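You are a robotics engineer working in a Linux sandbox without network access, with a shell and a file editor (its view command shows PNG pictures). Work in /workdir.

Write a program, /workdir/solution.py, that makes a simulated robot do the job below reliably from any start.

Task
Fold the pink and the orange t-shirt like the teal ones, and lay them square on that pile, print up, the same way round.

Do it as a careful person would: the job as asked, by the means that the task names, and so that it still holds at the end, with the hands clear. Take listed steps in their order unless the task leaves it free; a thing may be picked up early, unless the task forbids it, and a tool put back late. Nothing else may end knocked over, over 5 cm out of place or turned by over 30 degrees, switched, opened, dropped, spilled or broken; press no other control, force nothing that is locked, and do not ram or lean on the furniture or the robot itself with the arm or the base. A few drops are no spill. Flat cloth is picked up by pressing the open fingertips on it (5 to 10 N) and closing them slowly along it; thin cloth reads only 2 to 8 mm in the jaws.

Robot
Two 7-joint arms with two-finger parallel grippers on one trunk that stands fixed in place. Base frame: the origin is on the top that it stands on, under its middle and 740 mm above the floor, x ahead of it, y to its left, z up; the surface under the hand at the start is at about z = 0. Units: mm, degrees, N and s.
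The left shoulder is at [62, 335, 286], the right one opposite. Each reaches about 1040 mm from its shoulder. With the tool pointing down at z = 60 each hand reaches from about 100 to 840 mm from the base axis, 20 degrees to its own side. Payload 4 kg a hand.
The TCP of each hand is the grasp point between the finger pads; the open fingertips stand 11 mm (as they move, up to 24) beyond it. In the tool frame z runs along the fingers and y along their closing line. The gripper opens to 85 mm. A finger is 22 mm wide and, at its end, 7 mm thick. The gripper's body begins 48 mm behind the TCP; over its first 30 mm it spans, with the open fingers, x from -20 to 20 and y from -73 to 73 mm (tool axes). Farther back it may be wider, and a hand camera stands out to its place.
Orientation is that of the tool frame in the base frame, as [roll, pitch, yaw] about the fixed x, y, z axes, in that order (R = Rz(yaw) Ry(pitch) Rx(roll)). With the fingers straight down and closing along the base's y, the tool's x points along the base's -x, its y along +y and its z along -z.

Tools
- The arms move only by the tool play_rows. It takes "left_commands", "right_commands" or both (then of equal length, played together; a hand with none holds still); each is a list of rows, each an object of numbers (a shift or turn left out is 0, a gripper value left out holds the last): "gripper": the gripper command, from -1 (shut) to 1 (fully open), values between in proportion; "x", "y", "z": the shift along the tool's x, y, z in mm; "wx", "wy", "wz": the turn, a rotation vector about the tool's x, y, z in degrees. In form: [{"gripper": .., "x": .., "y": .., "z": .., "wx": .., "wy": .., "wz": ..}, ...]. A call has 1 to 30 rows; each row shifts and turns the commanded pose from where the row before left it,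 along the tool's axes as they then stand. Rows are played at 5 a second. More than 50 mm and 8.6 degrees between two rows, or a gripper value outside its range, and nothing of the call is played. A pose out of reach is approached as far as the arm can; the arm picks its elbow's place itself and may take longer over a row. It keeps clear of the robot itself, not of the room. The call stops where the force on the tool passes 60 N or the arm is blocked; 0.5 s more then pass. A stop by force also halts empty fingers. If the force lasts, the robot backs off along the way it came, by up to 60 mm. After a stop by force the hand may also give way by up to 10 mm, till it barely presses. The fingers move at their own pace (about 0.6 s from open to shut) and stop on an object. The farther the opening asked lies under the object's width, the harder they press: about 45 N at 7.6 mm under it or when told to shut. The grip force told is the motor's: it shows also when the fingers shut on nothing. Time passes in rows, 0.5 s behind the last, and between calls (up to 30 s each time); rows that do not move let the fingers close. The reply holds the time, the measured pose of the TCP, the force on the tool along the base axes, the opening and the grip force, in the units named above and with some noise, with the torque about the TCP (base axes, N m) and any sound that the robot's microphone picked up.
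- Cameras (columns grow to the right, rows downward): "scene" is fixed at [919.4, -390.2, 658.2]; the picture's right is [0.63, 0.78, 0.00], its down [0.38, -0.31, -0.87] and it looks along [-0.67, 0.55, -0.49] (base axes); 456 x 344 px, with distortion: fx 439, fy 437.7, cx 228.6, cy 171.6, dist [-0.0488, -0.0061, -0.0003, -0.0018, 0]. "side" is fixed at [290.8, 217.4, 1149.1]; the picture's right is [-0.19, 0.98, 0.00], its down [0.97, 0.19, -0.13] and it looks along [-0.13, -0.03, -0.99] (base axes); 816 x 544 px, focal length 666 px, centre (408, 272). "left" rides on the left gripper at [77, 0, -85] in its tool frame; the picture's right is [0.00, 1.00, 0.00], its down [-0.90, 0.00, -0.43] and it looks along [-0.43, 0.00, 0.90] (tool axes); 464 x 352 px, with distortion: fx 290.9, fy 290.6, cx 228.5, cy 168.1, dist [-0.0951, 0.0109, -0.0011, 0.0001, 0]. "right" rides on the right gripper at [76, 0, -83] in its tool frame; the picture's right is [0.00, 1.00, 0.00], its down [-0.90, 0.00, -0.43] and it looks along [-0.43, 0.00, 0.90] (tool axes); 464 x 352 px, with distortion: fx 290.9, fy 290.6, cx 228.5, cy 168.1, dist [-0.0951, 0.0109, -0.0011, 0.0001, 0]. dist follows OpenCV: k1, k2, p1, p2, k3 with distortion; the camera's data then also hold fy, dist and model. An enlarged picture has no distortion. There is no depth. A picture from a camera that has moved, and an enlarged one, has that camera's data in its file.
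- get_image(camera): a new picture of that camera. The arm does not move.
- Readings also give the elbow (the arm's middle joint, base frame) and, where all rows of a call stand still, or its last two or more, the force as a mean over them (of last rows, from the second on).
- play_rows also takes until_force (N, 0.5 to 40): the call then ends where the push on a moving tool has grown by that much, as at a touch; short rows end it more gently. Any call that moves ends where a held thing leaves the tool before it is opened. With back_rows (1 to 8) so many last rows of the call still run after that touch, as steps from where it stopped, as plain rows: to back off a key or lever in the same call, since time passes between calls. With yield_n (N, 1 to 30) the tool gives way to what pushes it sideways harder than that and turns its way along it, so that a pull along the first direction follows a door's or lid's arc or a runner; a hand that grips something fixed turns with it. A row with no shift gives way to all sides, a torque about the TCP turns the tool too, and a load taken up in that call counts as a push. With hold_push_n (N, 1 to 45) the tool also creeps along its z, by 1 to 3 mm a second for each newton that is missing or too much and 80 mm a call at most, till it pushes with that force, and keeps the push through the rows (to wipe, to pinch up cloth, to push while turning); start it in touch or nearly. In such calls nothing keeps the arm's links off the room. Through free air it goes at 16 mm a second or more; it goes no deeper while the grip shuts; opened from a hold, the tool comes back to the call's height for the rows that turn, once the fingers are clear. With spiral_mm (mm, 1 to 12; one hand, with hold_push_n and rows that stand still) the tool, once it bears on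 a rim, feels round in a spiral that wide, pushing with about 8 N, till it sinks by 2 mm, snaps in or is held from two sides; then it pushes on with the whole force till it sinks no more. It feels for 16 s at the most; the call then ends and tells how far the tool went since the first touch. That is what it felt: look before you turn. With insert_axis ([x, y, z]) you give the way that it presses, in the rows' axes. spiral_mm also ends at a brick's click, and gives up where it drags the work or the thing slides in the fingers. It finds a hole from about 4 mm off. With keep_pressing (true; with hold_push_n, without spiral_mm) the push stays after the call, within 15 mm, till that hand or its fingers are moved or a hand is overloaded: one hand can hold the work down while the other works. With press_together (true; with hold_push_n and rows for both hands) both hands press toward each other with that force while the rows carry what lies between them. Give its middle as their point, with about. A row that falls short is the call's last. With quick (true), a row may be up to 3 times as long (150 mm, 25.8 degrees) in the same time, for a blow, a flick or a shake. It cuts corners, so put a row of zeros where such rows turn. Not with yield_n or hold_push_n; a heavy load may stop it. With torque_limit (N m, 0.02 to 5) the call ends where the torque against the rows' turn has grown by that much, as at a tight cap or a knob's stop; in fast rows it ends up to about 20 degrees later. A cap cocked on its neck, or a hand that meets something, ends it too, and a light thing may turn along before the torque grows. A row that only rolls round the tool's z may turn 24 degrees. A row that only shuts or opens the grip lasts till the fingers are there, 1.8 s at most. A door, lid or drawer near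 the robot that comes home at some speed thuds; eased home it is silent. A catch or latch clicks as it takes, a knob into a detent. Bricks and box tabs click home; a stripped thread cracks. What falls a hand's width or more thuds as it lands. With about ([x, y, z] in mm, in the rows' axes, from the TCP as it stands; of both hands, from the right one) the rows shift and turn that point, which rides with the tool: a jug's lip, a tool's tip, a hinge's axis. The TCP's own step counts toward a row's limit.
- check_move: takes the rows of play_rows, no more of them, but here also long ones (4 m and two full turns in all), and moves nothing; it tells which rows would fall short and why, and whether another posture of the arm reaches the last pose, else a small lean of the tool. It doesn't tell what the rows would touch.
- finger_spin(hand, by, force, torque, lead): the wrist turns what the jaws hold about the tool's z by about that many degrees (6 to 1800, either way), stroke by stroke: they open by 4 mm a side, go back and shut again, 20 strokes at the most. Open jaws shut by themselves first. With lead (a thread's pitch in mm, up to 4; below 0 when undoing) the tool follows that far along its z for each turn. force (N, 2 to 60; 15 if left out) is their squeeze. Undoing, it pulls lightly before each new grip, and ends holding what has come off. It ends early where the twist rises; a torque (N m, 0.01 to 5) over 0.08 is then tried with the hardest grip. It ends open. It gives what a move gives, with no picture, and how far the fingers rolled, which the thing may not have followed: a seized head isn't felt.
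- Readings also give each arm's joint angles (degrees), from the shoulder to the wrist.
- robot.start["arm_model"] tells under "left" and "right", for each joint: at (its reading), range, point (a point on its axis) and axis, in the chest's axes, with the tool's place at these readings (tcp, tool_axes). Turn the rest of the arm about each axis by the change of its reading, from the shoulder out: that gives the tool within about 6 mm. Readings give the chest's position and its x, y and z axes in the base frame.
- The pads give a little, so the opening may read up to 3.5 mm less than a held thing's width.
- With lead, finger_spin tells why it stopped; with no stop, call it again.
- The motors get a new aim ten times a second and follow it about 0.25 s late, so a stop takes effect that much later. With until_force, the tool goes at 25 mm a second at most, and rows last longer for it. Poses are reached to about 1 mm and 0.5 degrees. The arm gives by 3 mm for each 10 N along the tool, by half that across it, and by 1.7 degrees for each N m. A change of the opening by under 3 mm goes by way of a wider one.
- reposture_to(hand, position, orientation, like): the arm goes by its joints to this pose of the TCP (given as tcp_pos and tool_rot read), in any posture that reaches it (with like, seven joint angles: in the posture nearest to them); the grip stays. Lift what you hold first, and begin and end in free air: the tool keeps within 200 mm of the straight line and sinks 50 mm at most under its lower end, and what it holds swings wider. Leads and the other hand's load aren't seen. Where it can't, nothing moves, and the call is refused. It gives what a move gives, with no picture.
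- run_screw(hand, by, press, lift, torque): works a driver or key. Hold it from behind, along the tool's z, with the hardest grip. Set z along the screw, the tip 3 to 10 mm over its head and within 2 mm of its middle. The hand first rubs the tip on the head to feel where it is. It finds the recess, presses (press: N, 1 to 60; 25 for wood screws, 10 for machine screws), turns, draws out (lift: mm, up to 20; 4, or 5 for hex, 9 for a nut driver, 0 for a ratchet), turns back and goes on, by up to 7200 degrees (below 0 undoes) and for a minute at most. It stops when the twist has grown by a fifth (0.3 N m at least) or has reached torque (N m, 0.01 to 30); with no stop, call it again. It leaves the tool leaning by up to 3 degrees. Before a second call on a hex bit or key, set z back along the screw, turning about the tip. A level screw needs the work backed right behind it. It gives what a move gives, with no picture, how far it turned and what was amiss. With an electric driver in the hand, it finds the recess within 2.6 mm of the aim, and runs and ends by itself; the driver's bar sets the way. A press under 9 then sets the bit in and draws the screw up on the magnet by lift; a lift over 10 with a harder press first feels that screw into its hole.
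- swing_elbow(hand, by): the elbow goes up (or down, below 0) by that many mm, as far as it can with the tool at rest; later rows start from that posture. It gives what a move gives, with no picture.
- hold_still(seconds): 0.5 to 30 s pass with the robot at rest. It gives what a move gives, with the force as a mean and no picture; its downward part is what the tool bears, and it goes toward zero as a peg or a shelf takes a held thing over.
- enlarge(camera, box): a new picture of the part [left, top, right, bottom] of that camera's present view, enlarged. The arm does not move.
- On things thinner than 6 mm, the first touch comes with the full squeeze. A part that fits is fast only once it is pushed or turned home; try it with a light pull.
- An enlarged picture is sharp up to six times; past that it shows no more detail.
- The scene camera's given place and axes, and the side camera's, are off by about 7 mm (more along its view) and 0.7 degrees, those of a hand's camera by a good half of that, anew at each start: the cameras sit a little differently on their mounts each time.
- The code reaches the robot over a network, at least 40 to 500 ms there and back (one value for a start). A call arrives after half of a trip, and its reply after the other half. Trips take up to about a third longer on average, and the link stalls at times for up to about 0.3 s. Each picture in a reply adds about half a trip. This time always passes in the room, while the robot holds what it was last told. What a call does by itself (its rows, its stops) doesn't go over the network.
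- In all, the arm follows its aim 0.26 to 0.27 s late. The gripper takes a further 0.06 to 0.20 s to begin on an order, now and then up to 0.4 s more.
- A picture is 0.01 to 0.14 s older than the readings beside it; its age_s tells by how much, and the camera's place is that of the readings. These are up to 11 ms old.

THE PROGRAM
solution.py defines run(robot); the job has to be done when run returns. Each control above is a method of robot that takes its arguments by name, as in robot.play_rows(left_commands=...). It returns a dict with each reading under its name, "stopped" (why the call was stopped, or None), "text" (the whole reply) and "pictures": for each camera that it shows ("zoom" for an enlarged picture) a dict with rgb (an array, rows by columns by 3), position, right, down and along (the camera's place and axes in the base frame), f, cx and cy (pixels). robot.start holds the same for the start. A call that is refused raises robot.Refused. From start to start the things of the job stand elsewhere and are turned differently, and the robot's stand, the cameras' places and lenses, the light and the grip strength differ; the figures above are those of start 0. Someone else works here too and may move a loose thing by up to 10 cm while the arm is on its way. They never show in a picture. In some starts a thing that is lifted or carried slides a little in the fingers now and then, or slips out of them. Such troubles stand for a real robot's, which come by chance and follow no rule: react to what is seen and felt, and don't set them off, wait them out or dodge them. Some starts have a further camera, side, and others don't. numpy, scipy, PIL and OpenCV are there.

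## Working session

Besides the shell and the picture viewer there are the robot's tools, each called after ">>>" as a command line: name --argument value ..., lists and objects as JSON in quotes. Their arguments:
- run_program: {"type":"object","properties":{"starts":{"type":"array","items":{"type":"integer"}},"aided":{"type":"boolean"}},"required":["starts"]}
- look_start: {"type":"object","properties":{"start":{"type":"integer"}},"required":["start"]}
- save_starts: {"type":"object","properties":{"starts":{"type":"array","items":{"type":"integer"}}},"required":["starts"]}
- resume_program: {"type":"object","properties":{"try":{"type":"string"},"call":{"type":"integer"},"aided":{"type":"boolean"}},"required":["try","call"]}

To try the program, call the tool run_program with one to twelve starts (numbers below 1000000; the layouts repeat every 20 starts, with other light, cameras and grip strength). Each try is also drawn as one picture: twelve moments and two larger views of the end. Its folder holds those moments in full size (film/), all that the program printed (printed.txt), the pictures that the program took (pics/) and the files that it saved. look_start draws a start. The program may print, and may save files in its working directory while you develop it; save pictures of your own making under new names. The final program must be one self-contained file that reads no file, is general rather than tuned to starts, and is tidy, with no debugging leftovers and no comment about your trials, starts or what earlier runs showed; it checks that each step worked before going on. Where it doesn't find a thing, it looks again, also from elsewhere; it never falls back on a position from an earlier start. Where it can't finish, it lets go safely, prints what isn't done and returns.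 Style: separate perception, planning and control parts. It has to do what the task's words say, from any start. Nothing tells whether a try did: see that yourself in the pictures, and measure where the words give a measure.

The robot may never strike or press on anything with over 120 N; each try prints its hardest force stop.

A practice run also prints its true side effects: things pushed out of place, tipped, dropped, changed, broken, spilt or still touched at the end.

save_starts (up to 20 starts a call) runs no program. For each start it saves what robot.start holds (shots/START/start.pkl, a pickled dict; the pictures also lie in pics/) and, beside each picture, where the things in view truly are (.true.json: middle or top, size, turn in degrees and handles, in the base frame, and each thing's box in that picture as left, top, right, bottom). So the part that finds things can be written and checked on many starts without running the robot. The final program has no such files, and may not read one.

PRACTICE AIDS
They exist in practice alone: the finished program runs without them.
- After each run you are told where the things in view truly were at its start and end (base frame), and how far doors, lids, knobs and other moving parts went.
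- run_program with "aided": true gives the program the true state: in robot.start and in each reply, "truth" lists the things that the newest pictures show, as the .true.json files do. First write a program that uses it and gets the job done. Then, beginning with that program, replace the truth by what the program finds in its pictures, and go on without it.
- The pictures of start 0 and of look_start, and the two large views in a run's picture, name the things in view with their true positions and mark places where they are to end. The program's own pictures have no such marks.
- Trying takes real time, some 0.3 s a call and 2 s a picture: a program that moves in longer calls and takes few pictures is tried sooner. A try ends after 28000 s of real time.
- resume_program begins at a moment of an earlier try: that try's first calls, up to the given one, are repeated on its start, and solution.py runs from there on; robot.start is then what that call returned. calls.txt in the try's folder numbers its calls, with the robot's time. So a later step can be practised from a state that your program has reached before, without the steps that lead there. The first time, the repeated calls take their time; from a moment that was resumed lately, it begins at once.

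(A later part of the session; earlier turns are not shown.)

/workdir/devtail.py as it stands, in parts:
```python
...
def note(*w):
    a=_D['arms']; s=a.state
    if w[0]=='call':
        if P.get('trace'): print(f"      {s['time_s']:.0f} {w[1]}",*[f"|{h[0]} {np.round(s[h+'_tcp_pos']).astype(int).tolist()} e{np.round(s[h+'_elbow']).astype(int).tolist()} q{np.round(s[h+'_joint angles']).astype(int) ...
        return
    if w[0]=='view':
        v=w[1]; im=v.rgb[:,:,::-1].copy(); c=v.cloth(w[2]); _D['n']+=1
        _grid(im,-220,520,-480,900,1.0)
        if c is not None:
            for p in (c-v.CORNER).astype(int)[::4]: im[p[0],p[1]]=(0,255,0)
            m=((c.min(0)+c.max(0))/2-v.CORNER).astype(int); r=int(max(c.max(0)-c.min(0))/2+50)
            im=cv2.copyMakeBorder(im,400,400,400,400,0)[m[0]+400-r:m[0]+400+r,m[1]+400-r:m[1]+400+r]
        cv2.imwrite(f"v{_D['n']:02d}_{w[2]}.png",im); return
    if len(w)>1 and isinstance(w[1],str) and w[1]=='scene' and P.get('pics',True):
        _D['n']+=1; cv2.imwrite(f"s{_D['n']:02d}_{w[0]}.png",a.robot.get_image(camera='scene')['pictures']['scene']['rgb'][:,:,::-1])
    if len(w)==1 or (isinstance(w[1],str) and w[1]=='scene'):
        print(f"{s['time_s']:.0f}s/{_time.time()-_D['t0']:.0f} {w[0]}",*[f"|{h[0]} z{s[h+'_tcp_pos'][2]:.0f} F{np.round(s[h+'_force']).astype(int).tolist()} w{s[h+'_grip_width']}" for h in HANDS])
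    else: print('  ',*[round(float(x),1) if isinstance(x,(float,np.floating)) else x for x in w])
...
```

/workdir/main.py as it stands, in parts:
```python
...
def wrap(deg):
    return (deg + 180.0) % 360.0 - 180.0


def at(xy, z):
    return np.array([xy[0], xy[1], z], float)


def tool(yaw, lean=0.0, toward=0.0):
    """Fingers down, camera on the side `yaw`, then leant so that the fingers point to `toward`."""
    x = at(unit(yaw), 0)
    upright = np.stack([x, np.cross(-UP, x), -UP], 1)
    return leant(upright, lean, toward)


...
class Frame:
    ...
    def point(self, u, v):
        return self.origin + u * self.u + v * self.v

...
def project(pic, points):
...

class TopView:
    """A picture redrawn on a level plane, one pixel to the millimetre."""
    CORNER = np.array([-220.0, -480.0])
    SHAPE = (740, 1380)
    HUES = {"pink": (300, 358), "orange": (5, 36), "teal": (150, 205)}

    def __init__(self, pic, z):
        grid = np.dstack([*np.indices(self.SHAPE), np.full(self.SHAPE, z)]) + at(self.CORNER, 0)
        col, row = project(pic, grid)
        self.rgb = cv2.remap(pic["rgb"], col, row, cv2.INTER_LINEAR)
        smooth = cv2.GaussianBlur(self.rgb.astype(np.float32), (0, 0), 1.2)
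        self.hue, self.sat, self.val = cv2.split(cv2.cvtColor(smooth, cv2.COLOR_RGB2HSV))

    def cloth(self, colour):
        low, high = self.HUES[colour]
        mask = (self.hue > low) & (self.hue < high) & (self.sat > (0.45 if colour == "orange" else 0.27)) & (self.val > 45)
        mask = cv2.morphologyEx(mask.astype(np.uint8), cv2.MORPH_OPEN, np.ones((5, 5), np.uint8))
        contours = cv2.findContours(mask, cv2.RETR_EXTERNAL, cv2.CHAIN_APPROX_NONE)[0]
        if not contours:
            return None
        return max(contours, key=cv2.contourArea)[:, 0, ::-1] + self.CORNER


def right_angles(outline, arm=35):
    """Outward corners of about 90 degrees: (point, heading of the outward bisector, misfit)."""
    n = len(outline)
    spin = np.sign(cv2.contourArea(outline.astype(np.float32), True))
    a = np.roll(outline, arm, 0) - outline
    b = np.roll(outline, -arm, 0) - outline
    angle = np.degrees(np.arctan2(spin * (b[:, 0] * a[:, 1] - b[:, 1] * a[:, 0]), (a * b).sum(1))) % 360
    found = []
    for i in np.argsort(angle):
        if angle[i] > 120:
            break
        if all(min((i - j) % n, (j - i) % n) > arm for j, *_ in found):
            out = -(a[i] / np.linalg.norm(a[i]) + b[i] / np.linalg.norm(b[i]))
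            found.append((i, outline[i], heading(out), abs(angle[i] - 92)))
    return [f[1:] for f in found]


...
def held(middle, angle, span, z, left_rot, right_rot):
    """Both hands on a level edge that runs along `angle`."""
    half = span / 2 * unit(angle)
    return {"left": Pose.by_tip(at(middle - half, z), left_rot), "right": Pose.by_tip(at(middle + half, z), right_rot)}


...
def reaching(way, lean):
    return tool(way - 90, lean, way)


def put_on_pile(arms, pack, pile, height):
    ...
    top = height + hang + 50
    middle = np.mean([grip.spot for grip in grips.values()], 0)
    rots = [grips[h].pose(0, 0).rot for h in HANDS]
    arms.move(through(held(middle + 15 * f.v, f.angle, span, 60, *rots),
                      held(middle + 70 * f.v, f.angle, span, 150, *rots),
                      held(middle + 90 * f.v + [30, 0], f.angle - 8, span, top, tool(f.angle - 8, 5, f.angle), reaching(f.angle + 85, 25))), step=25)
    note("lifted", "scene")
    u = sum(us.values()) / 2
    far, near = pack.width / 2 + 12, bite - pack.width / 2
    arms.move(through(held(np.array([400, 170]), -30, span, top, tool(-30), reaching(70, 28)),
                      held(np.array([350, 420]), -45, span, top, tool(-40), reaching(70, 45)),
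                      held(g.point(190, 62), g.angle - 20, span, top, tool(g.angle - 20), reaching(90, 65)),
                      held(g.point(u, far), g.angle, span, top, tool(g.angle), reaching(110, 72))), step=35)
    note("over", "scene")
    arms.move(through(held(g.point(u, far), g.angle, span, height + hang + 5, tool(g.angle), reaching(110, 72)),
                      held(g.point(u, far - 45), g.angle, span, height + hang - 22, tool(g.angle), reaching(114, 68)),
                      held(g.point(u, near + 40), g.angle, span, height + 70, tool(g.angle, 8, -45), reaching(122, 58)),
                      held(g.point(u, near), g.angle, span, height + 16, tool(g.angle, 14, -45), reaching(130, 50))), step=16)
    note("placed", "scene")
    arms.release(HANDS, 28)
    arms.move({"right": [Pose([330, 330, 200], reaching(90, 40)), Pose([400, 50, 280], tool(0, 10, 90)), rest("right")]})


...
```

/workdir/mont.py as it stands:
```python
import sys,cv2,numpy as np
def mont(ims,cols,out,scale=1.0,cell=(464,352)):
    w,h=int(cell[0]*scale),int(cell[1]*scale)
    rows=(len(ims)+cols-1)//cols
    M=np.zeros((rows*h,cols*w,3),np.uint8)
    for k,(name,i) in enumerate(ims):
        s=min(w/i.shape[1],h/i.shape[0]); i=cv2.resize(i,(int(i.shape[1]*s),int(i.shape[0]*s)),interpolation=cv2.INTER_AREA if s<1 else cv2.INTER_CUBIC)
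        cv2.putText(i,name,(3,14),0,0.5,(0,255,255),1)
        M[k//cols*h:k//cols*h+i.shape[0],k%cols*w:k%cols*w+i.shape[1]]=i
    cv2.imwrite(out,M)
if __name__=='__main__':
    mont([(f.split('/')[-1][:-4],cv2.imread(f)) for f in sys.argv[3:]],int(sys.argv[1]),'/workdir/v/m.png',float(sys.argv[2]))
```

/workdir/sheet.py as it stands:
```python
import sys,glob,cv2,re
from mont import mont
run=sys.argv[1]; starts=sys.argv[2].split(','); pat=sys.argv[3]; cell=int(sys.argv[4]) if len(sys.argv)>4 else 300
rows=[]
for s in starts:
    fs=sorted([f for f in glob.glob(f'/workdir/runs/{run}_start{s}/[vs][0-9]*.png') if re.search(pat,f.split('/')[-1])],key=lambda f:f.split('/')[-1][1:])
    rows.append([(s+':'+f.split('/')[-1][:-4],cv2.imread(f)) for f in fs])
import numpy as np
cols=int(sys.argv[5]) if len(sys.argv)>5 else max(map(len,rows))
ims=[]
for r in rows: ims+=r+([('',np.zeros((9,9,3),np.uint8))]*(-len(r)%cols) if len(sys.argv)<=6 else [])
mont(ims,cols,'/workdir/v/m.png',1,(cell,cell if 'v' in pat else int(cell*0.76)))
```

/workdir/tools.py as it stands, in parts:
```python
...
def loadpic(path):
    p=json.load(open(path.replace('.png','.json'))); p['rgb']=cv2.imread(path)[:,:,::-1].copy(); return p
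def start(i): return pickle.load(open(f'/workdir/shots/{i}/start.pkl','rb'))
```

View /workdir/v/m.png

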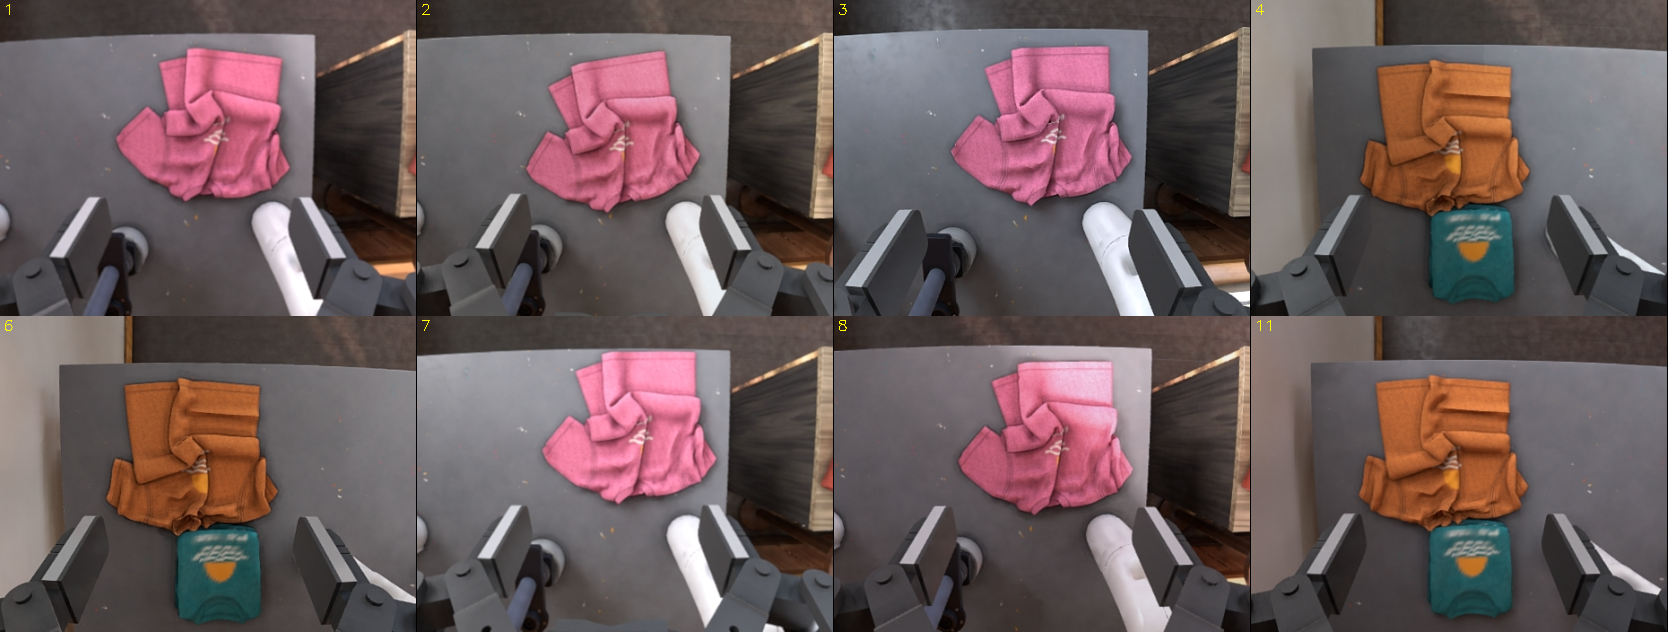

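>>> save_starts --starts '[20,21,22,23,24,25,26,27,28,29,30,31,32,33,34,35,36,37,38,39]'

```text
shots/20: start.pkl, pics/000_scene.true.json, pics/000_right.true.json, pics/000_left.true.json, pics/000_side.true.json
shots/21: start.pkl, pics/000_scene.true.json, pics/000_right.true.json, pics/000_left.true.json, pics/000_side.true.json
shots/22: start.pkl, pics/000_scene.true.json, pics/000_right.true.json, pics/000_left.true.json, pics/000_side.true.json
shots/23: start.pkl, pics/000_scene.true.json, pics/000_right.true.json, pics/000_left.true.json, pics/000_side.true.json
shots/24: start.pkl, pics/000_scene.true.json, pics/000_right.true.json, pics/000_left.true.json, pics/000_side.true.json
shots/25: start.pkl, pics/000_scene.true.json, pics/000_right.true.json, pics/000_left.true.json, pics/000_side.true.json
shots/26: start.pkl, pics/000_scene.true.json, pics/000_right.true.json, pics/000_left.true.json, pics/000_side.true.json
shots/27: start.pkl, pics/000_scene.true.json, pics/000_right.true.json, pics/000_left.true.json, pics/000_side.true.json
shots/28: start.pkl, pics/000_scene.true.json, pics/000_right.true.json, pics/000_left.true.json, pics/000_side.true.json
shots/29: start.pkl, pics/000_scene.true.json, pics/000_right.true.json, pics/000_left.true.json, pics/000_side.true.json
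shots/30: start.pkl, pics/000_scene.true.json, pics/000_right.true.json, pics/000_left.true.json, pics/000_side.true.json
shots/31: start.pkl, pics/000_scene.true.json, pics/000_right.true.json, pics/000_left.true.json, pics/000_side.true.json
shots/32: start.pkl, pics/000_scene.true.json, pics/000_right.true.json, pics/000_left.true.json, pics/000_side.true.json
shots/33: start.pkl, pics/000_scene.true.json, pics/000_right.true.json, pics/000_left.true.json, pics/000_side.true.json
shots/34: start.pkl, pics/000_scene.true.json, pics/000_right.true.json, pics/000_left.true.json, pics/000_side.true.json
shots/35: start.pkl, pics/000_scene.true.json, pics/000_right.true.json, pics/000_left.true.json, pics/000_side.true.json
shots/36: start.pkl, pics/000_scene.true.json, pics/000_right.true.json, pics/000_left.true.json, pics/000_side.true.json
shots/37: start.pkl, pics/000_scene.true.json, pics/000_right.true.json, pics/000_left.true.json, pics/000_side.true.json
shots/38: start.pkl, pics/000_scene.true.json, pics/000_right.true.json, pics/000_left.true.json, pics/000_side.true.json
shots/39: start.pkl, pics/000_scene.true.json, pics/000_right.true.json, pics/000_left.true.json, pics/000_side.true.json
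```

```bash
cd /workdir && python3 - <<'EOF'
import glob,cv2,numpy as np
f=sorted(glob.glob('runs/006_start8/pics/*right.png'))[1]
im=cv2.imread(f)[:,:,::-1]
for r in (55,65,80,100,130,170):
    print(r,[tuple(int(x) for x in im[r-1:r+2,c-1:c+2].reshape(-1,3).mean(0)) for c in (100,200,230,260,280,300,320,335)])
from tools import start
from mont import mont
ims=[]
for i in range(20,40):
    s=start(i); print(i,sorted(s['pictures']),end=' ')
    ims.append((str(i),s['pictures']['right']['rgb'][:,:,::-1].copy()))
mont(ims,7,'v/m.png',0.5)
EOF
```

```text
55 [(117, 109, 115), (126, 115, 119), (245, 161, 189), (245, 198, 225), (245, 198, 226), (247, 203, 229), (193, 181, 188), (196, 183, 190)]
65 [(115, 107, 112), (168, 86, 105), (240, 134, 164), (243, 194, 222), (242, 193, 220), (242, 189, 218), (193, 180, 187), (195, 181, 189)]
80 [(112, 105, 109), (189, 88, 113), (224, 107, 137), (241, 178, 207), (243, 192, 220), (241, 187, 216), (187, 174, 182), (194, 181, 187)]
100 [(111, 103, 108), (186, 88, 113), (200, 102, 130), (241, 147, 180), (230, 139, 174), (217, 125, 156), (180, 165, 171), (186, 173, 180)]
130 [(99, 92, 96), (214, 106, 135), (218, 108, 138), (137, 61, 75), (225, 109, 137), (227, 114, 143), (144, 129, 134), (176, 161, 168)]
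170 [(94, 87, 91), (173, 83, 107), (180, 85, 112), (178, 80, 101), (206, 98, 124), (225, 118, 147), (216, 106, 135), (152, 136, 142)]
20 ['left', 'right', 'scene', 'side'] 21 ['left', 'right', 'scene', 'side'] 22 ['left', 'right', 'scene', 'side'] 23 ['left', 'right', 'scene', 'side'] 24 ['left', 'right', 'scene', 'side'] 25 ['left', 'right', 'scene', 'side'] 26 ['left', 'right', 'scene', 'side'] 27 ['left', 'right', 'scene', 'side'] 28 ['left', 'right', 'scene', 'side'] 29 ['left', 'right', 'scene', 'side'] 30 ['left', 'right', 'scene', 'side'] 31 ['left', 'right', 'scene', 'side'] 32 ['left', 'right', 'scene', 'side'] 33 ['left', 'right', 'scene', 'side'] 34 ['left', 'right', 'scene', 'side'] 35 ['left', 'right', 'scene', 'side'] 36 ['left', 'right', 'scene', 'side'] 37 ['left', 'right', 'scene', 'side'] 38 ['left', 'right', 'scene', 'side'] 39 ['left', 'right', 'scene', 'side'] 
```

View /workdir/v/m.png

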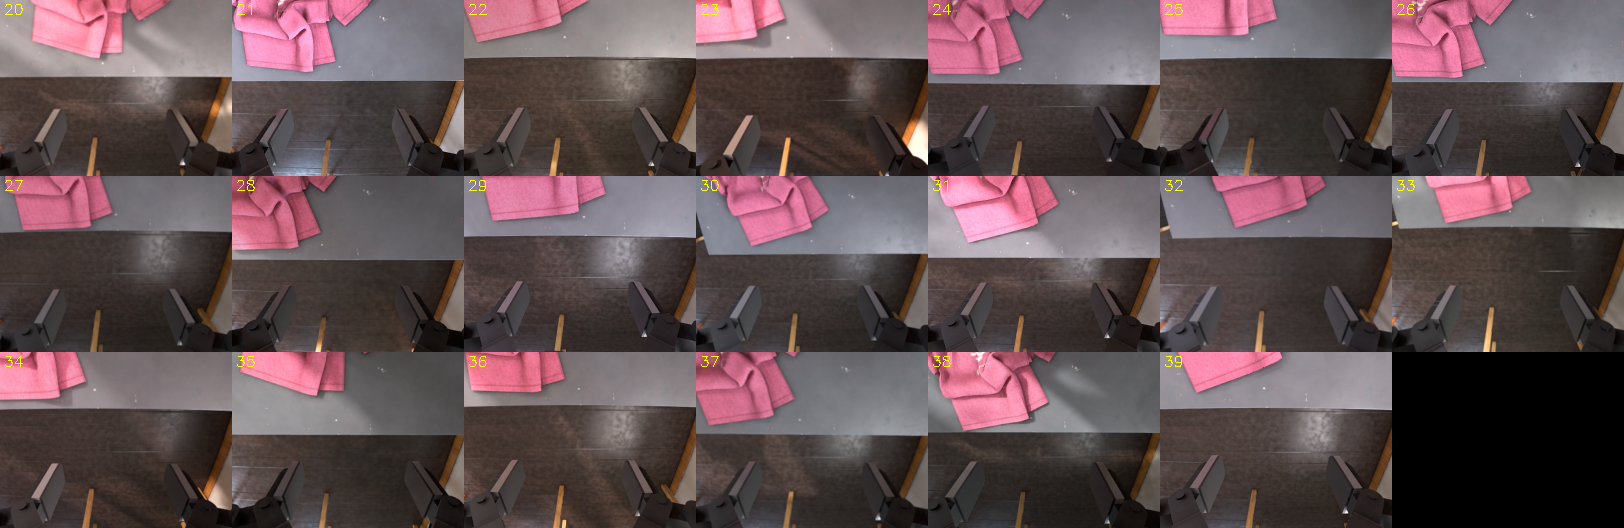

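```bash
cd /workdir && python3 - <<'EOF'
s=open('main.py').read()
a=s.index('class TopView:'); b=s.index('def right_angles(')
s=s[:a]+'''class TopView:
    """A picture redrawn on a level plane, one pixel to the millimetre, its colours balanced on the grey table."""
    CORNER = np.array([-200.0, -560.0])
    SHAPE = (740, 1480)
    # middle hue, hue range, the two channels whose difference shows the colour, the least difference
    COLOURS = {"pink": (330, 38, 0, 1, 20), "orange": (26, 16, 0, 2, 42), "teal": (180, 35, 1, 0, 18)}

    def __init__(self, pic, z):
        self.eye, self.z = np.asarray(pic["position"]), z
        grid = np.dstack([*np.indices(self.SHAPE), np.full(self.SHAPE, z)]) + at(self.CORNER, 0)
        col, row = project(pic, grid)
        self.rgb = cv2.remap(pic["rgb"], col, row, cv2.INTER_LINEAR)
        smooth = cv2.GaussianBlur(self.rgb.astype(np.float32), (0, 0), 1.2)
        _, sat, val = cv2.split(cv2.cvtColor(smooth, cv2.COLOR_RGB2HSV))
        table = (sat < 0.2) & (val > 60) & (grid[..., 0] < 450)
        grey = np.median(smooth[table], 0) if table.any() else np.ones(3, np.float32)
        self.balanced = smooth * (grey.mean() / grey)
        self.hue, self.sat, self.val = cv2.split(cv2.cvtColor(self.balanced, cv2.COLOR_RGB2HSV))

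    def mask(self, colour):
        hue, spread, high, low, least = self.COLOURS[colour]
        strength = (self.balanced[..., high] - self.balanced[..., low]) * (abs(wrap(self.hue - hue)) < spread)
        nearby = cv2.dilate(strength, np.ones((7, 7), np.uint8))
        mask = (strength > least) & (strength > 0.4 * nearby)
        mask = cv2.morphologyEx(mask.astype(np.uint8), cv2.MORPH_CLOSE, np.ones((3, 3), np.uint8))
        return cv2.morphologyEx(mask, cv2.MORPH_OPEN, np.ones((5, 5), np.uint8))

    def cloth(self, colour):
        """The outline of the largest patch of that colour."""
        contours = cv2.findContours(self.mask(colour), cv2.RETR_EXTERNAL, cv2.CHAIN_APPROX_NONE)[0]
        if not contours:
            return None
        return max(contours, key=cv2.contourArea)[:, 0, ::-1] + self.CORNER


'''+s[b:]
s=s.replace('''                      held(g.point(u, near + 40), g.angle, span, height + 70, tool(g.angle, 8, -45), reaching(122, 58)),
                      held(g.point(u, near), g.angle, span, height + 16, tool(g.angle, 14, -45), reaching(130, 50))), step=16)''','''                      held(g.point(u, near + 40), g.angle, span, height + 70, tool(g.angle, 8, -45), reaching(way - 10, 58)),
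                      held(g.point(u, near), g.angle, span, height + 16, tool(g.angle, 14, -45), reaching(way, 50))), step=16)''')
s=s.replace('''    far, near = pack.width / 2 + 12, bite - pack.width / 2
''','''    far, near = pack.width / 2 + 12, bite - pack.width / 2
    way = np.clip(130 + 0.35 * (550 - g.origin[1]), 115, 160)
''')
open('main.py','w').write(s)
d=open('devtail.py').read()
d=d.replace("_grid(im,-220,520,-480,900,1.0)","_grid(im,-200,540,-560,920,1.0)")
open('devtail.py','w').write(d)
EOF
cat > e.py <<'EOF'
from main import *
from tools import start, loadpic
from mont import mont
import glob
def crop(v,col,name):
    im=v.rgb[:,:,::-1].copy(); c=v.cloth(col)
    if c is None: return (name,im)
    for p in (c-v.CORNER).astype(int): im[p[0]-1:p[0]+1,p[1]-1:p[1]+1]=(0,255,0)
    lo=np.maximum((c.min(0)-v.CORNER).astype(int)-30,0); hi=(c.max(0)-v.CORNER).astype(int)+30
    return (name,im[lo[0]:hi[0],lo[1]:hi[1]])
ims=[]
for i in (20,23,31,33,34,38):
    s=start(i)
    ims.append(crop(TopView(s['pictures']['right'],3),'pink',f'{i}'))
for i in (20,23,31,33,34,38):
    s=start(i)
    ims.append(crop(TopView(s['pictures']['left'],3),'orange',f'{i}'))
for i in (20,23,31,33,34,38):
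    s=start(i)
    ims.append(crop(TopView(s['pictures']['side'],3),'pink',f'{i}'))
for i in (20,23,31,33,34,38):
    s=start(i)
    ims.append(crop(TopView(s['pictures']['side'],3),'orange',f'{i}'))
p=loadpic(sorted(glob.glob('runs/006_start8/pics/*right.png'))[1]); ims.append(crop(TopView(p,5),'pink','8'))
for f,c in (('006_start1/pics/027_right','pink'),('006_start1/pics/006_left','teal'),('006_start1/pics/071_right','pink')):
    ims.append(crop(TopView(loadpic(f'runs/{f}.png'),5),c,'1'))
for k in (2,3): ims.append(crop(TopView(loadpic(sorted(glob.glob('runs/006_start11/pics/*right.png'))[k-1]),5),'orange','11'))
mont(ims,6,'v/m.png',1,(260,200))
EOF
python3 e.py
```

```text
(no output)
```

View /workdir/v/m.png

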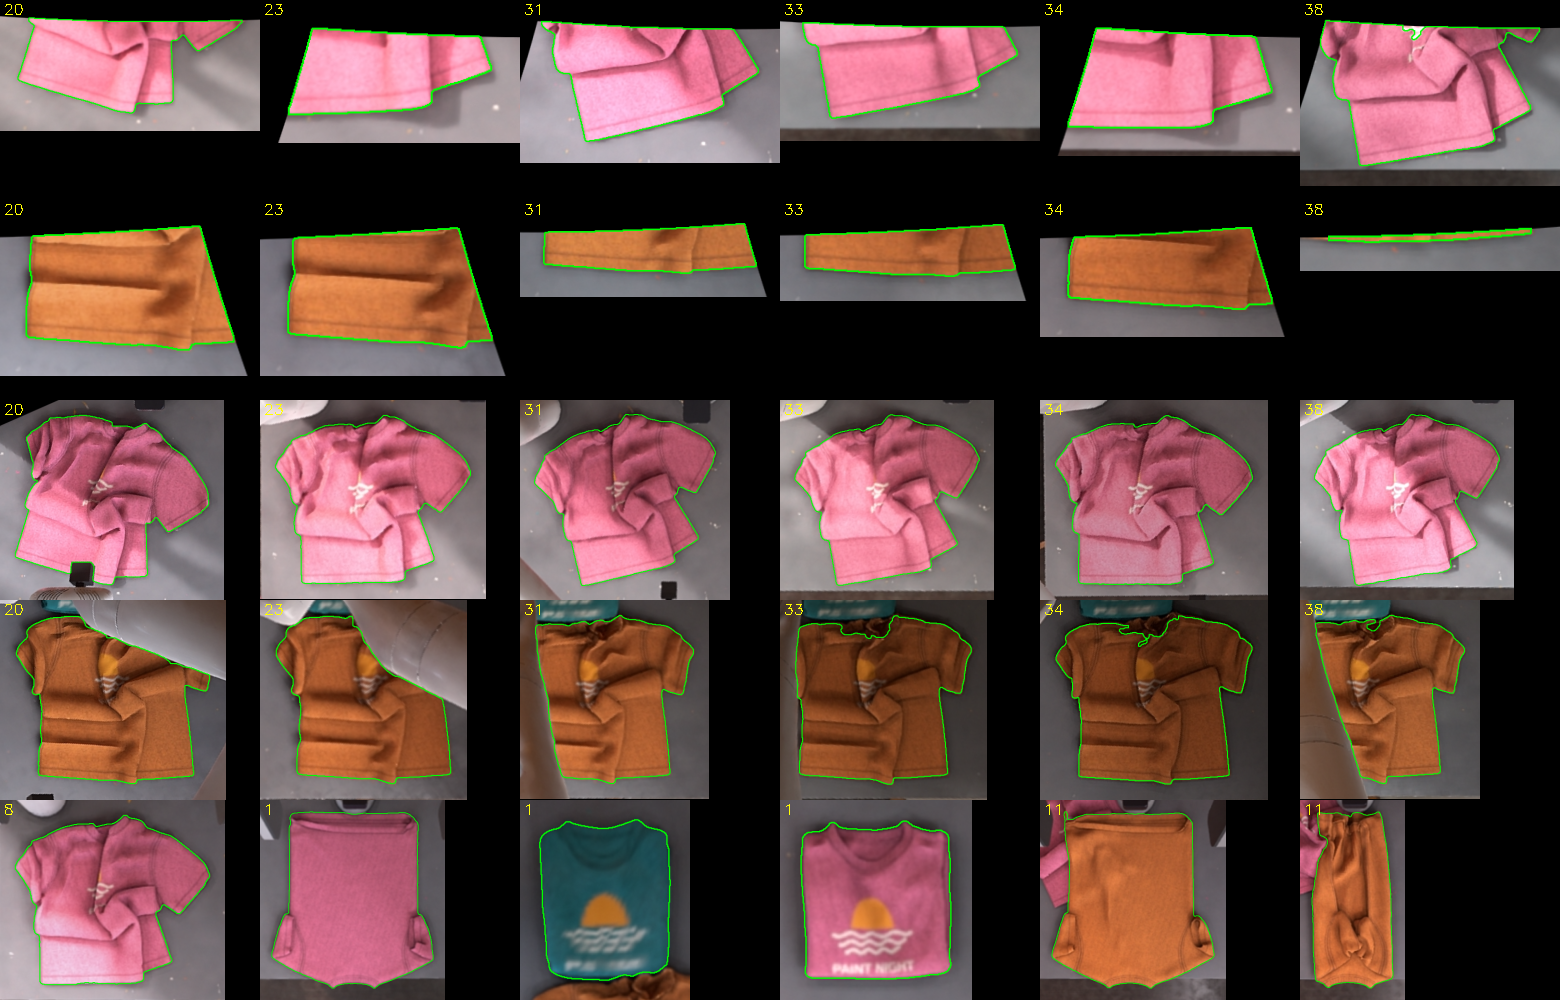

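```bash
cd /workdir && sed -i 's/"orange": (26, 16, 0, 2, 42)/"orange": (26, 16, 0, 2, 36)/' main.py && cat > var.py <<'EOF'
p=['pink']
VAR={
1:dict(colours=p),
8:dict(colours=p,bias=6),
2:dict(colours=p,pick_bite=40,pick_w=64),
3:dict(colours=p,pick_roll=20,bias=4),
5:dict(colours=p,pick_bite=24,pick_w=46,bias=4,hem_bite=22,hem_w=36),
7:dict(colours=p,scoop=16,thick=12,pick_push=9,bias=4,pick_u=35),
12:dict(colours=p,pick_bite=34,pick_w=58,bias=8,pick_u=30,loop=-2),
9:dict(colours=p,scoop=4,thick=4,bias=4,roll=40),
}
EOF
cat main.py devtail.py var.py > solution.py
```

```text
(no output)
```

>>> run_program --starts '[1,8,2,3,5,7,12,9]'

```text
start 1: the program ran to its end; ended at 172 s after 73 calls; force stops 0; side effects: none; picture: runs/011_start1/film.png
truly, at the start (base frame, mm): pink t-shirt middle [267.0, -198.0, 9.0]; orange t-shirt middle [259.0, 602.0, 9.0]
truly, at the end (base frame, mm): pink t-shirt middle [25.0, 573.0, 47.0]; orange t-shirt middle [258.0, 602.0, 9.0]; folded teal t-shirt middle [9.0, 545.0, 31.0], turned 91.0 degrees; folded teal t-shirt middle [9.0, 553.0, 10.0], turned 89.0 degrees
VAR 1 {'colours': ['pink']}

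start 8: the program ran to its end; ended at 193 s after 73 calls; force stops 0; side effects: none; picture: runs/011_start8/film.png
truly, at the start (base frame, mm): pink t-shirt middle [267.0, -206.0, 9.0]; orange t-shirt middle [260.0, 602.0, 9.0]
truly, at the end (base frame, mm): pink t-shirt middle [36.0, 574.0, 47.0]; orange t-shirt middle [258.0, 602.0, 9.0]; folded teal t-shirt middle [9.0, 545.0, 31.0], turned 91.0 degrees; folded teal t-shirt middle [10.0, 553.0, 10.0], turned 89.0 degrees
VAR 8 {'colours': ['pink'], 'bias': 6}

start 2: the program ran to its end; ended at 192 s after 73 calls; force stops 0; side effects: none; picture: runs/011_start2/film.png
truly, at the start (base frame, mm): pink t-shirt middle [249.0, -172.0, 9.0]; orange t-shirt middle [259.0, 602.0, 9.0]
truly, at the end (base frame, mm): pink t-shirt middle [27.0, 578.0, 45.0]; orange t-shirt middle [259.0, 602.0, 9.0]; folded teal t-shirt middle [9.0, 545.0, 31.0], turned 91.0 degrees; folded teal t-shirt middle [9.0, 553.0, 10.0], turned 89.0 degrees
VAR 2 {'colours': ['pink'], 'pick_bite': 40, 'pick_w': 64}

start 3: the program ran to its end; ended at 191 s after 73 calls; force stops 0; side effects: none; picture: runs/011_start3/film.png
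truly, at the start (base frame, mm): pink t-shirt middle [263.0, -210.0, 9.0]; orange t-shirt middle [260.0, 602.0, 9.0]
truly, at the end (base frame, mm): pink t-shirt middle [46.0, 685.0, 21.0]; orange t-shirt middle [259.0, 602.0, 8.0]; folded teal t-shirt middle [9.0, 545.0, 31.0], turned 91.0 degrees; folded teal t-shirt middle [10.0, 553.0, 10.0], turned 89.0 degrees
VAR 3 {'colours': ['pink'], 'pick_roll': 20, 'bias': 4}

start 5: the program ran to its end; ended at 168 s after 73 calls; force stops 0; side effects: none; picture: runs/011_start5/film.png
truly, at the start (base frame, mm): pink t-shirt middle [251.0, -142.0, 9.0]; orange t-shirt middle [259.0, 602.0, 9.0]
truly, at the end (base frame, mm): pink t-shirt middle [83.0, 583.0, 44.0]; orange t-shirt middle [254.0, 606.0, 9.0]; folded teal t-shirt middle [9.0, 545.0, 31.0], turned 91.0 degrees; folded teal t-shirt middle [9.0, 553.0, 10.0], turned 89.0 degrees
VAR 5 {'colours': ['pink'], 'pick_bite': 24, 'pick_w': 46, 'bias': 4, 'hem_bite': 22, 'hem_w': 36}

start 7: the program ran to its end; ended at 174 s after 73 calls; force stops 0; side effects: none; picture: runs/011_start7/film.png
truly, at the start (base frame, mm): pink t-shirt middle [295.0, -213.0, 9.0]; orange t-shirt middle [259.0, 602.0, 9.0]
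truly, at the end (base frame, mm): pink t-shirt middle [33.0, 575.0, 47.0]; orange t-shirt middle [258.0, 602.0, 9.0]; folded teal t-shirt middle [9.0, 545.0, 31.0], turned 91.0 degrees; folded teal t-shirt middle [9.0, 553.0, 10.0], turned 89.0 degrees
VAR 7 {'colours': ['pink'], 'scoop': 16, 'thick': 12, 'pick_push': 9, 'bias': 4, 'pick_u': 35}

start 12: the program ran to its end; ended at 183 s after 73 calls; force stops 0; side effects: none; picture: runs/011_start12/film.png
truly, at the start (base frame, mm): pink t-shirt middle [247.0, -192.0, 9.0]; orange t-shirt middle [259.0, 552.0, 9.0]
truly, at the end (base frame, mm): pink t-shirt middle [31.0, 520.0, 46.0]; orange t-shirt middle [259.0, 552.0, 9.0]; folded teal t-shirt middle [9.0, 495.0, 31.0], turned 91.0 degrees; folded teal t-shirt middle [9.0, 503.0, 10.0], turned 89.0 degrees
VAR 12 {'colours': ['pink'], 'pick_bite': 34, 'pick_w': 58, 'bias': 8, 'pick_u': 30, 'loop': -2}

start 9: the program crashed; ended at 181 s after 72 calls; force stops 0; side effects: none; picture: runs/011_start9/film.png
truly, at the start (base frame, mm): pink t-shirt middle [258.0, -166.0, 9.0]; orange t-shirt middle [259.0, 602.0, 9.0]
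truly, at the end (base frame, mm): pink t-shirt middle [177.0, 521.0, 37.0]; orange t-shirt middle [258.0, 602.0, 8.0]; folded teal t-shirt middle [9.0, 545.0, 31.0], turned 91.0 degrees; folded teal t-shirt middle [9.0, 553.0, 10.0], turned 89.0 degrees
VAR 9 {'colours': ['pink'], 'scoop': 4, 'thick': 4, 'bias': 4, 'roll': 40}
Traceback (most recent call last):
  File "solution.py", line 573, in run
    print('VAR',k,VAR.get(k)); (ENTRY if 'ENTRY' in globals() else _run)(robot)
                               ~~~~~~~~~~~~~~~~~~~~~~~~~~~~~~~~~~~~~~~~~^^^^^^^
  File "solution.py", line 533, in run
    view = pile_view(arms, height)
  File "solution.py", line 494, in pile_view
    arms.reposture("left", Pose(np.array([130, 560, 440]) - rot @ np.array([77.0, 0.0, -85.0]), rot))
    ~~~~~~~~~~~~~~^^^^^^^^^^^^^^^^^^^^^^^^^^^^^^^^^^^^^^^^^^^^^^^^^^^^^^^^^^^^^^^^^^^^^^^^^^^^^^^^^^^
  File "solution.py", line 315, in reposture
    self.call("reposture_to", hand=hand, position=pose.pos.tolist(), orientation=angles.tolist(), like=elbow_up(hand, pose))
    ~~~~~~~~~^^^^^^^^^^^^^^^^^^^^^^^^^^^^^^^^^^^^^^^^^^^^^^^^^^^^^^^^^^^^^^^^^^^^^^^^^^^^^^^^^^^^^^^^^^^^^^^^^^^^^^^^^^^^^^^
  File "solution.py", line 257, in call
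    reply = getattr(self.robot, name)(**args)
Refused: it found no way there; nothing moved
```

```bash
cd /workdir; for s in 1 8 2 3 5 7 12 9; do echo "== $s"; grep -E "pinched|flat|strip|pack|result|MISS|stopped|lifted|placed|pile" runs/011_start$s/log.txt | sed -E 's/F\[[^]]*\]//g' | cut -c1-130 | tr '\n' ';' ; echo; done; python3 sheet.py 011 1,8,2,3,5,7,12,9 '^v(04|07|09|13)' 230 8 x
```

```text
== 1
   pile [ 13.2 550.6] 1.8 219.8 182.6;43s/114 pinched |l z26  w2.6 |r z26  w3.2;   flat [51.9  1.5] -2.7 443.0 162.6 -163.1;74s/390 pinched |l z28  w1.6 |r z27  w2.5;94s/568 pinched |l z28  w2.5 |r z28  w5.8;   strip [53.   3.7] -2.1 434.8 [(83, -84), (88, -88), (89, -89), (89, -92)];119s/741 pinched |l z28  w6.6 |r z28  w7.0;   pack [278.8  -6.8] -0.8 216.8 180.1;146s/1004 pinched |l z32  w8.5 |r z31  w6.6;149s/1059 lifted |l z264  w7.6 |r z261  w6.1;160s/1312 placed |l z82  w7.6 |r z74  w4.1;   result [ 15.  594.5] 3.1 221.8 246.3;
== 8
   pile [ 20.7 546.6] 1.8 215.0 179.2;48s/112 pinched |l z26  w2.4 |r z26  w2.6;   flat [65.6  2. ] -0.2 437.6 161.4 -160.6;82s/372 pinched |l z29  w4.0 |r z27  w2.5;104s/561 pinched |l z28  w1.9 |r z28  w4.7;   strip [68.3  1.4] -0.3 431.4 [(87, -89), (89, -87), (86, -86), (86, -88)];130s/745 pinched |l z28  w1.2 |r z28  w4.8;   pack [299.1  -0.3] -1.5 215.9 190.3;162s/1067 pinched |l z33  w6.5 |r z31  w7.7;166s/1209 lifted |l z273  w3.7 |r z271  w4.5;178s/1441 placed |l z80  w3.7 |r z72  w4.1;   result [ 26.7 590.6] 1.5 208.0 249.1;
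== 2
   pile [ 18.5 548.4] 1.2 219.3 182.2;48s/134 pinched |l z26  w2.3 |r z26  w5.0;   flat [43.   3.1] -3.3 439.0 161.4 -161.2;82s/403 pinched |l z29  w1.9 |r z27  w2.0;103s/587 pinched |l z28  w3.4 |r z28  w5.4;   strip [44.2  9.1] -4.4 433.7 [(80, -82), (85, -84), (86, -85), (85, -87)];129s/771 pinched |l z28  w5.6 |r z28  w6.3;   pack [271.4 -15.2] -4.3 226.8 182.0;161s/1031 pinched |l z32  w9.6 |r z32  w6.9;164s/1103 lifted |l z251  w9.4 |r z256  w6.6;177s/1383 placed |l z81  w8.9 |r z74  w5.9;   result [ 18.7 592.9] 1.9 226.9 237.2;
== 3
   pile [ 18.7 545.6] 1.8 213.0 176.7;49s/124 pinched |l z26  w1.6 |r z26  w2.9;   flat [50.4 -3.6] -3.2 455.6 165.5 -165.1;82s/368 pinched |l z28  w0.4 |r z27  w0.0;105s/522 pinched |l z28  w3.1 |r z28  w6.3;   strip [54.4 34.7] -0.2 450.6 [(125, -117), (120, -122), (115, -127), (154, -131)];130s/686 pinched |l z26  w1.6 |r z28  w0.2;   pack [320.3  74.6] -14.0 330.1 246.2;160s/884 pinched |l z27  w3.7 |r z26  w3.3;165s/957 lifted |l z331  w3.0 |r z330  w3.3;   MISS left 32 [-106.  677.  332.] [-63.2, 11.4, 59.1, 93.8, -9.8, 80.5, 125.1];   MISS right 43 [163. 664. 316.] [73.4, 80.8, -110.2, 1.1, -116.1, -42.3, 139.1];   MISS left 319 [-102.  453.   81.] [-66.9, 14.0, 59.3, 96.3, -12.3, 76.9, 128.4];   MISS right 305 [175. 443.  73.] [73.7, 82.2, -116.9, 1.4, -112.0, -41.3, 141.5];176s/1129 placed |l z310  w3.0 |r z302  w2.7;   result [ 48.6 669.9] -0.4 373.0 107.8;
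== 5
   pile [ 10.8 545.3] 1.8 219.0 181.8;43s/107 pinched |l z26  w2.9 |r z26  w1.7;   flat [67.7  1.2] 3.1 436.9 161.7 -161.0;74s/323 pinched |l z29  w4.9 |r z27  w3.8;92s/496 pinched |l z27  w1.9 |r z28  w2.7;   strip [69.8 -9.2] 3.7 433.7 [(84, -84), (87, -87), (87, -88), (87, -88)];114s/653 pinched |l z28  w2.3 |r z29  w4.0;   pack [292.   25.2] 4.8 221.1 199.1;140s/893 pinched |l z29  w4.3 |r z31  w4.0;144s/944 lifted |l z290  w4.2 |r z288  w3.6;155s/1179 placed |l z82  w4.2 |r z73  w3.2;   result [ 82. 578.] 1.5 335.3 246.0;
== 7
   pile [ 14.7 545.2] 1.8 216.9 181.8;45s/106 pinched |l z26  w3.9 |r z27  w2.2;   flat [66.8  4.6] 1.3 434.6 158.7 -158.6;74s/314 pinched |l z28  w2.8 |r z27  w3.2;95s/509 pinched |l z27  w4.1 |r z28  w4.8;   strip [63.   7.8] 2.1 429.0 [(82, -81), (86, -86), (86, -88), (89, -87)];118s/678 pinched |l z28  w5.5 |r z28  w4.8;   pack [283.6  15.1] 0.3 224.8 181.3;146s/924 pinched |l z32  w6.0 |r z32  w5.8;149s/990 lifted |l z266  w6.0 |r z264  w3.6;161s/1242 placed |l z81  w6.0 |r z74  w3.2;   result [ 22.2 582.5] 4.6 216.5 229.5;
== 12
   pile [ 18. 499.] 1.2 222.3 189.0;47s/128 pinched |l z26  w3.0 |r z26  w2.6;   flat [53.2 -2.3] -2.0 451.3 163.8 -164.6;78s/357 pinched |l z28  w2.1 |r z27  w4.0;98s/543 pinched |l z27  w3.6 |r z28  w4.3;   strip [51.2 -1.7] -1.2 442.0 [(90, -90), (95, -94), (96, -96), (97, -97)];122s/709 pinched |l z28  w3.3 |r z28  w4.0;   pack [285.1  -6.8] -3.5 226.3 193.9;152s/990 pinched |l z30  w6.5 |r z32  w6.7;156s/1050 lifted |l z276  w6.5 |r z275  w6.5;169s/1352 placed |l z82  w5.9 |r z73  w4.7;   result [ 24.6 542.1] 2.6 221.7 264.5;
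== 9
   pile [ 17.2 549.7] 1.8 221.9 183.0;47s/116 pinched |l z26  w2.2 |r z26  w1.9;   flat [62.8  0.8] -3.7 445.9 164.0 -164.7;78s/334 pinched |l z28  w2.0 |r z28  w2.4;   MISS left 60 [396. -52.  32.] [56.4, 55.6, -0.9, 67.6, 18.2, 83.0, -60.1];   MISS right 33 [123.  18.  30.] [38.6, 38.3, -32.3, 145.1, 5.7, -22.1, -67.8];101s/499 pinched |l z27  w2.1 |r z28  w4.2;   MISS right 26 [399.  -1.  42.] [32.5, 71.4, -56.4, 66.3, -123.2, -104.9, 89.0];   MISS left 20 [120. -25.  30.] [31.8, 44.7, -35.8, 144.8, 10.5, -23.5, -58.3];   strip [62.9  8.2] -3.5 443.6 [(96, -97), (97, -96), (94, -94), (93, -94)];129s/691 pinched |l z28  w1.5 |r z28  w1.5;   pack [298.2  -4.6] -4.1 232.7 212.3;158s/1057 pinched |l z30  w2.5 |r z33  w3.9;162s/1146 lifted |l z296  w2.5 |r z293  w3.9;   MISS left 298 [-58. 666. 298.] [-97.8, 66.7, -135.3, 111.8, -133.2, -117.5, 175.3];   MISS right 303 [114. 649. 282.] [39.2, 62.3, -70.1, 65.4, -97.2, -34.7, 56.1];   stopped stopped in row 10 (left hand): the arm was blocked (forearm on something outside); the commanded pose is now the measur;   MISS left 212 [-56. 475.  81.] [-123.9, 77.8, -142.1, 126.3, -137.6, -117.4, 172.2];   MISS right 178 [124. 462.  73.] [43.0, 74.8, -76.6, 65.6, -100.0, -26.4, 77.6];173s/1332 placed |l z229  w2.5 |r z216  w3.4;   stopped stopped in row 6 (left hand): the arm was blocked (forearm on something outside); the commanded pose is now the measure;   MISS left 76 [ 76. 550. 324.] [-124.4, 75.3, -142.0, 123.3, -138.7, -117.3, 175.0];   MISS right 64 [232. 461. 289.] [40.2, 72.6, -76.2, 69.9, -99.4, -25.6, 75.0];
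```

View /workdir/v/m.png

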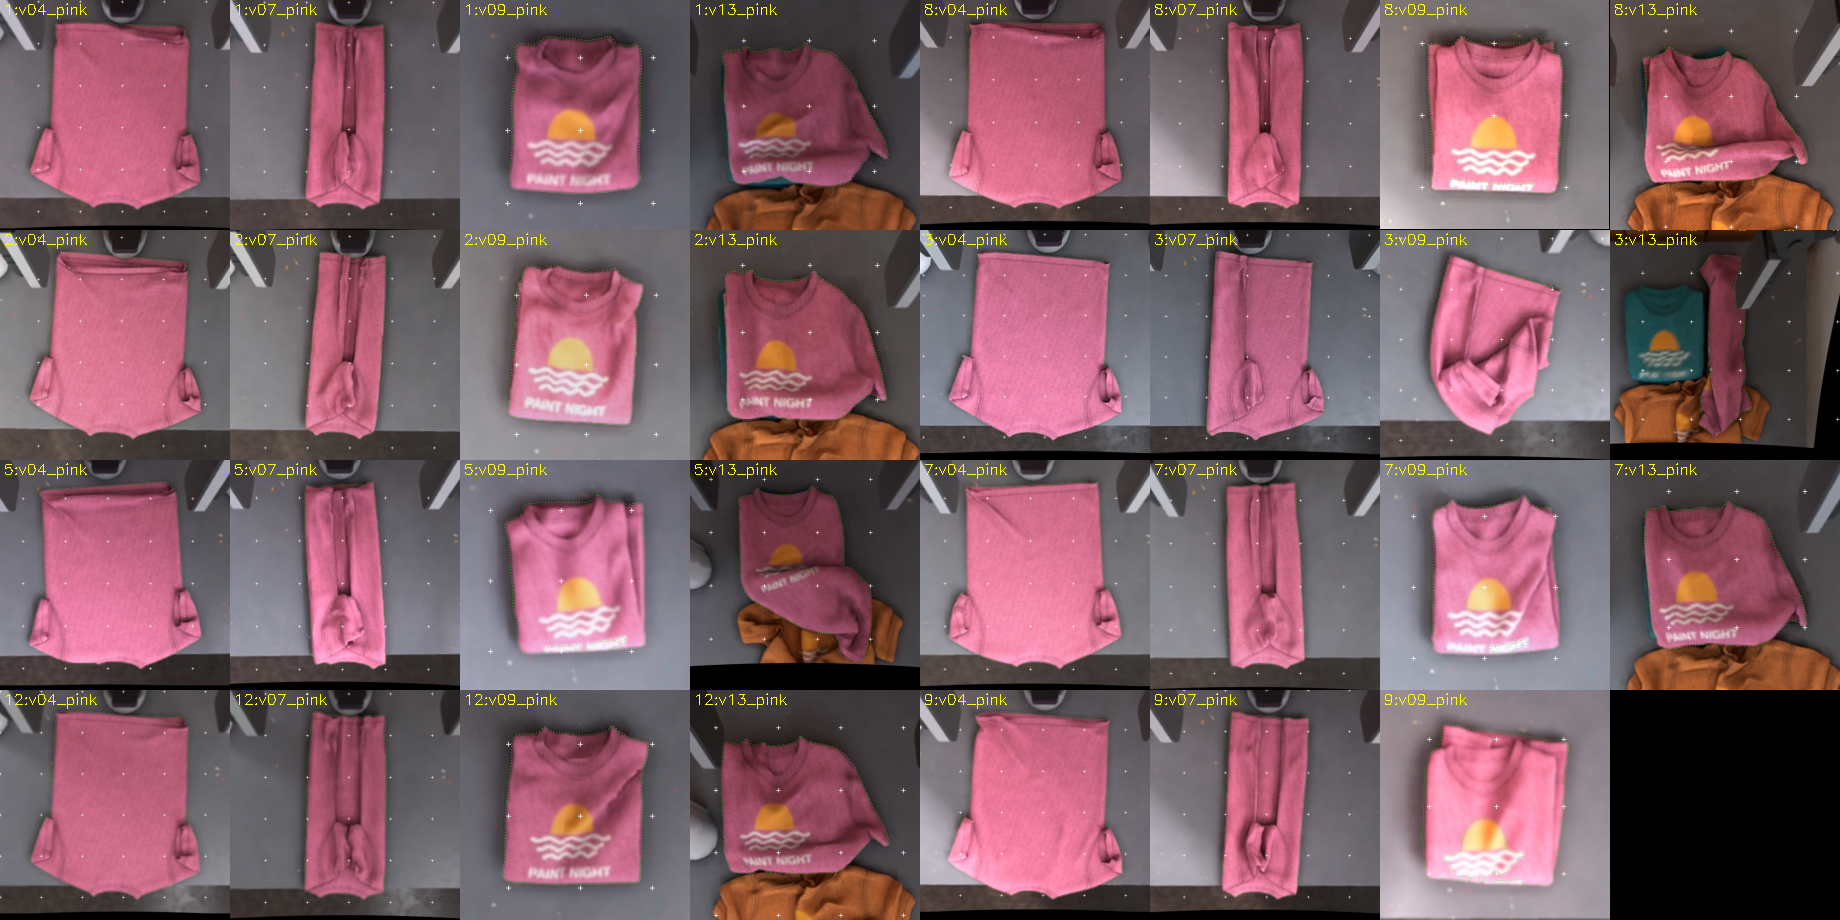

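```bash
cd /workdir && python3 - <<'EOF'
import cv2,glob
from mont import mont
ims=[]
for s in (1,2,7):
    for n,box in (('s10_lifted',(60,20,330,260)),('s11_over',(190,0,420,200)),('s12_placed',(190,40,420,240))):
        i=cv2.imread(f'runs/011_start{s}/{n}.png'); ims.append((f'{s}{n}',i[box[1]:box[3],box[0]:box[2]].copy()))
    ims.append(('',cv2.imread(f'runs/011_start{s}/v13_pink.png')))
mont(ims,4,'v/m.png',1,(400,340))
EOF
```

```text
(no output)
```

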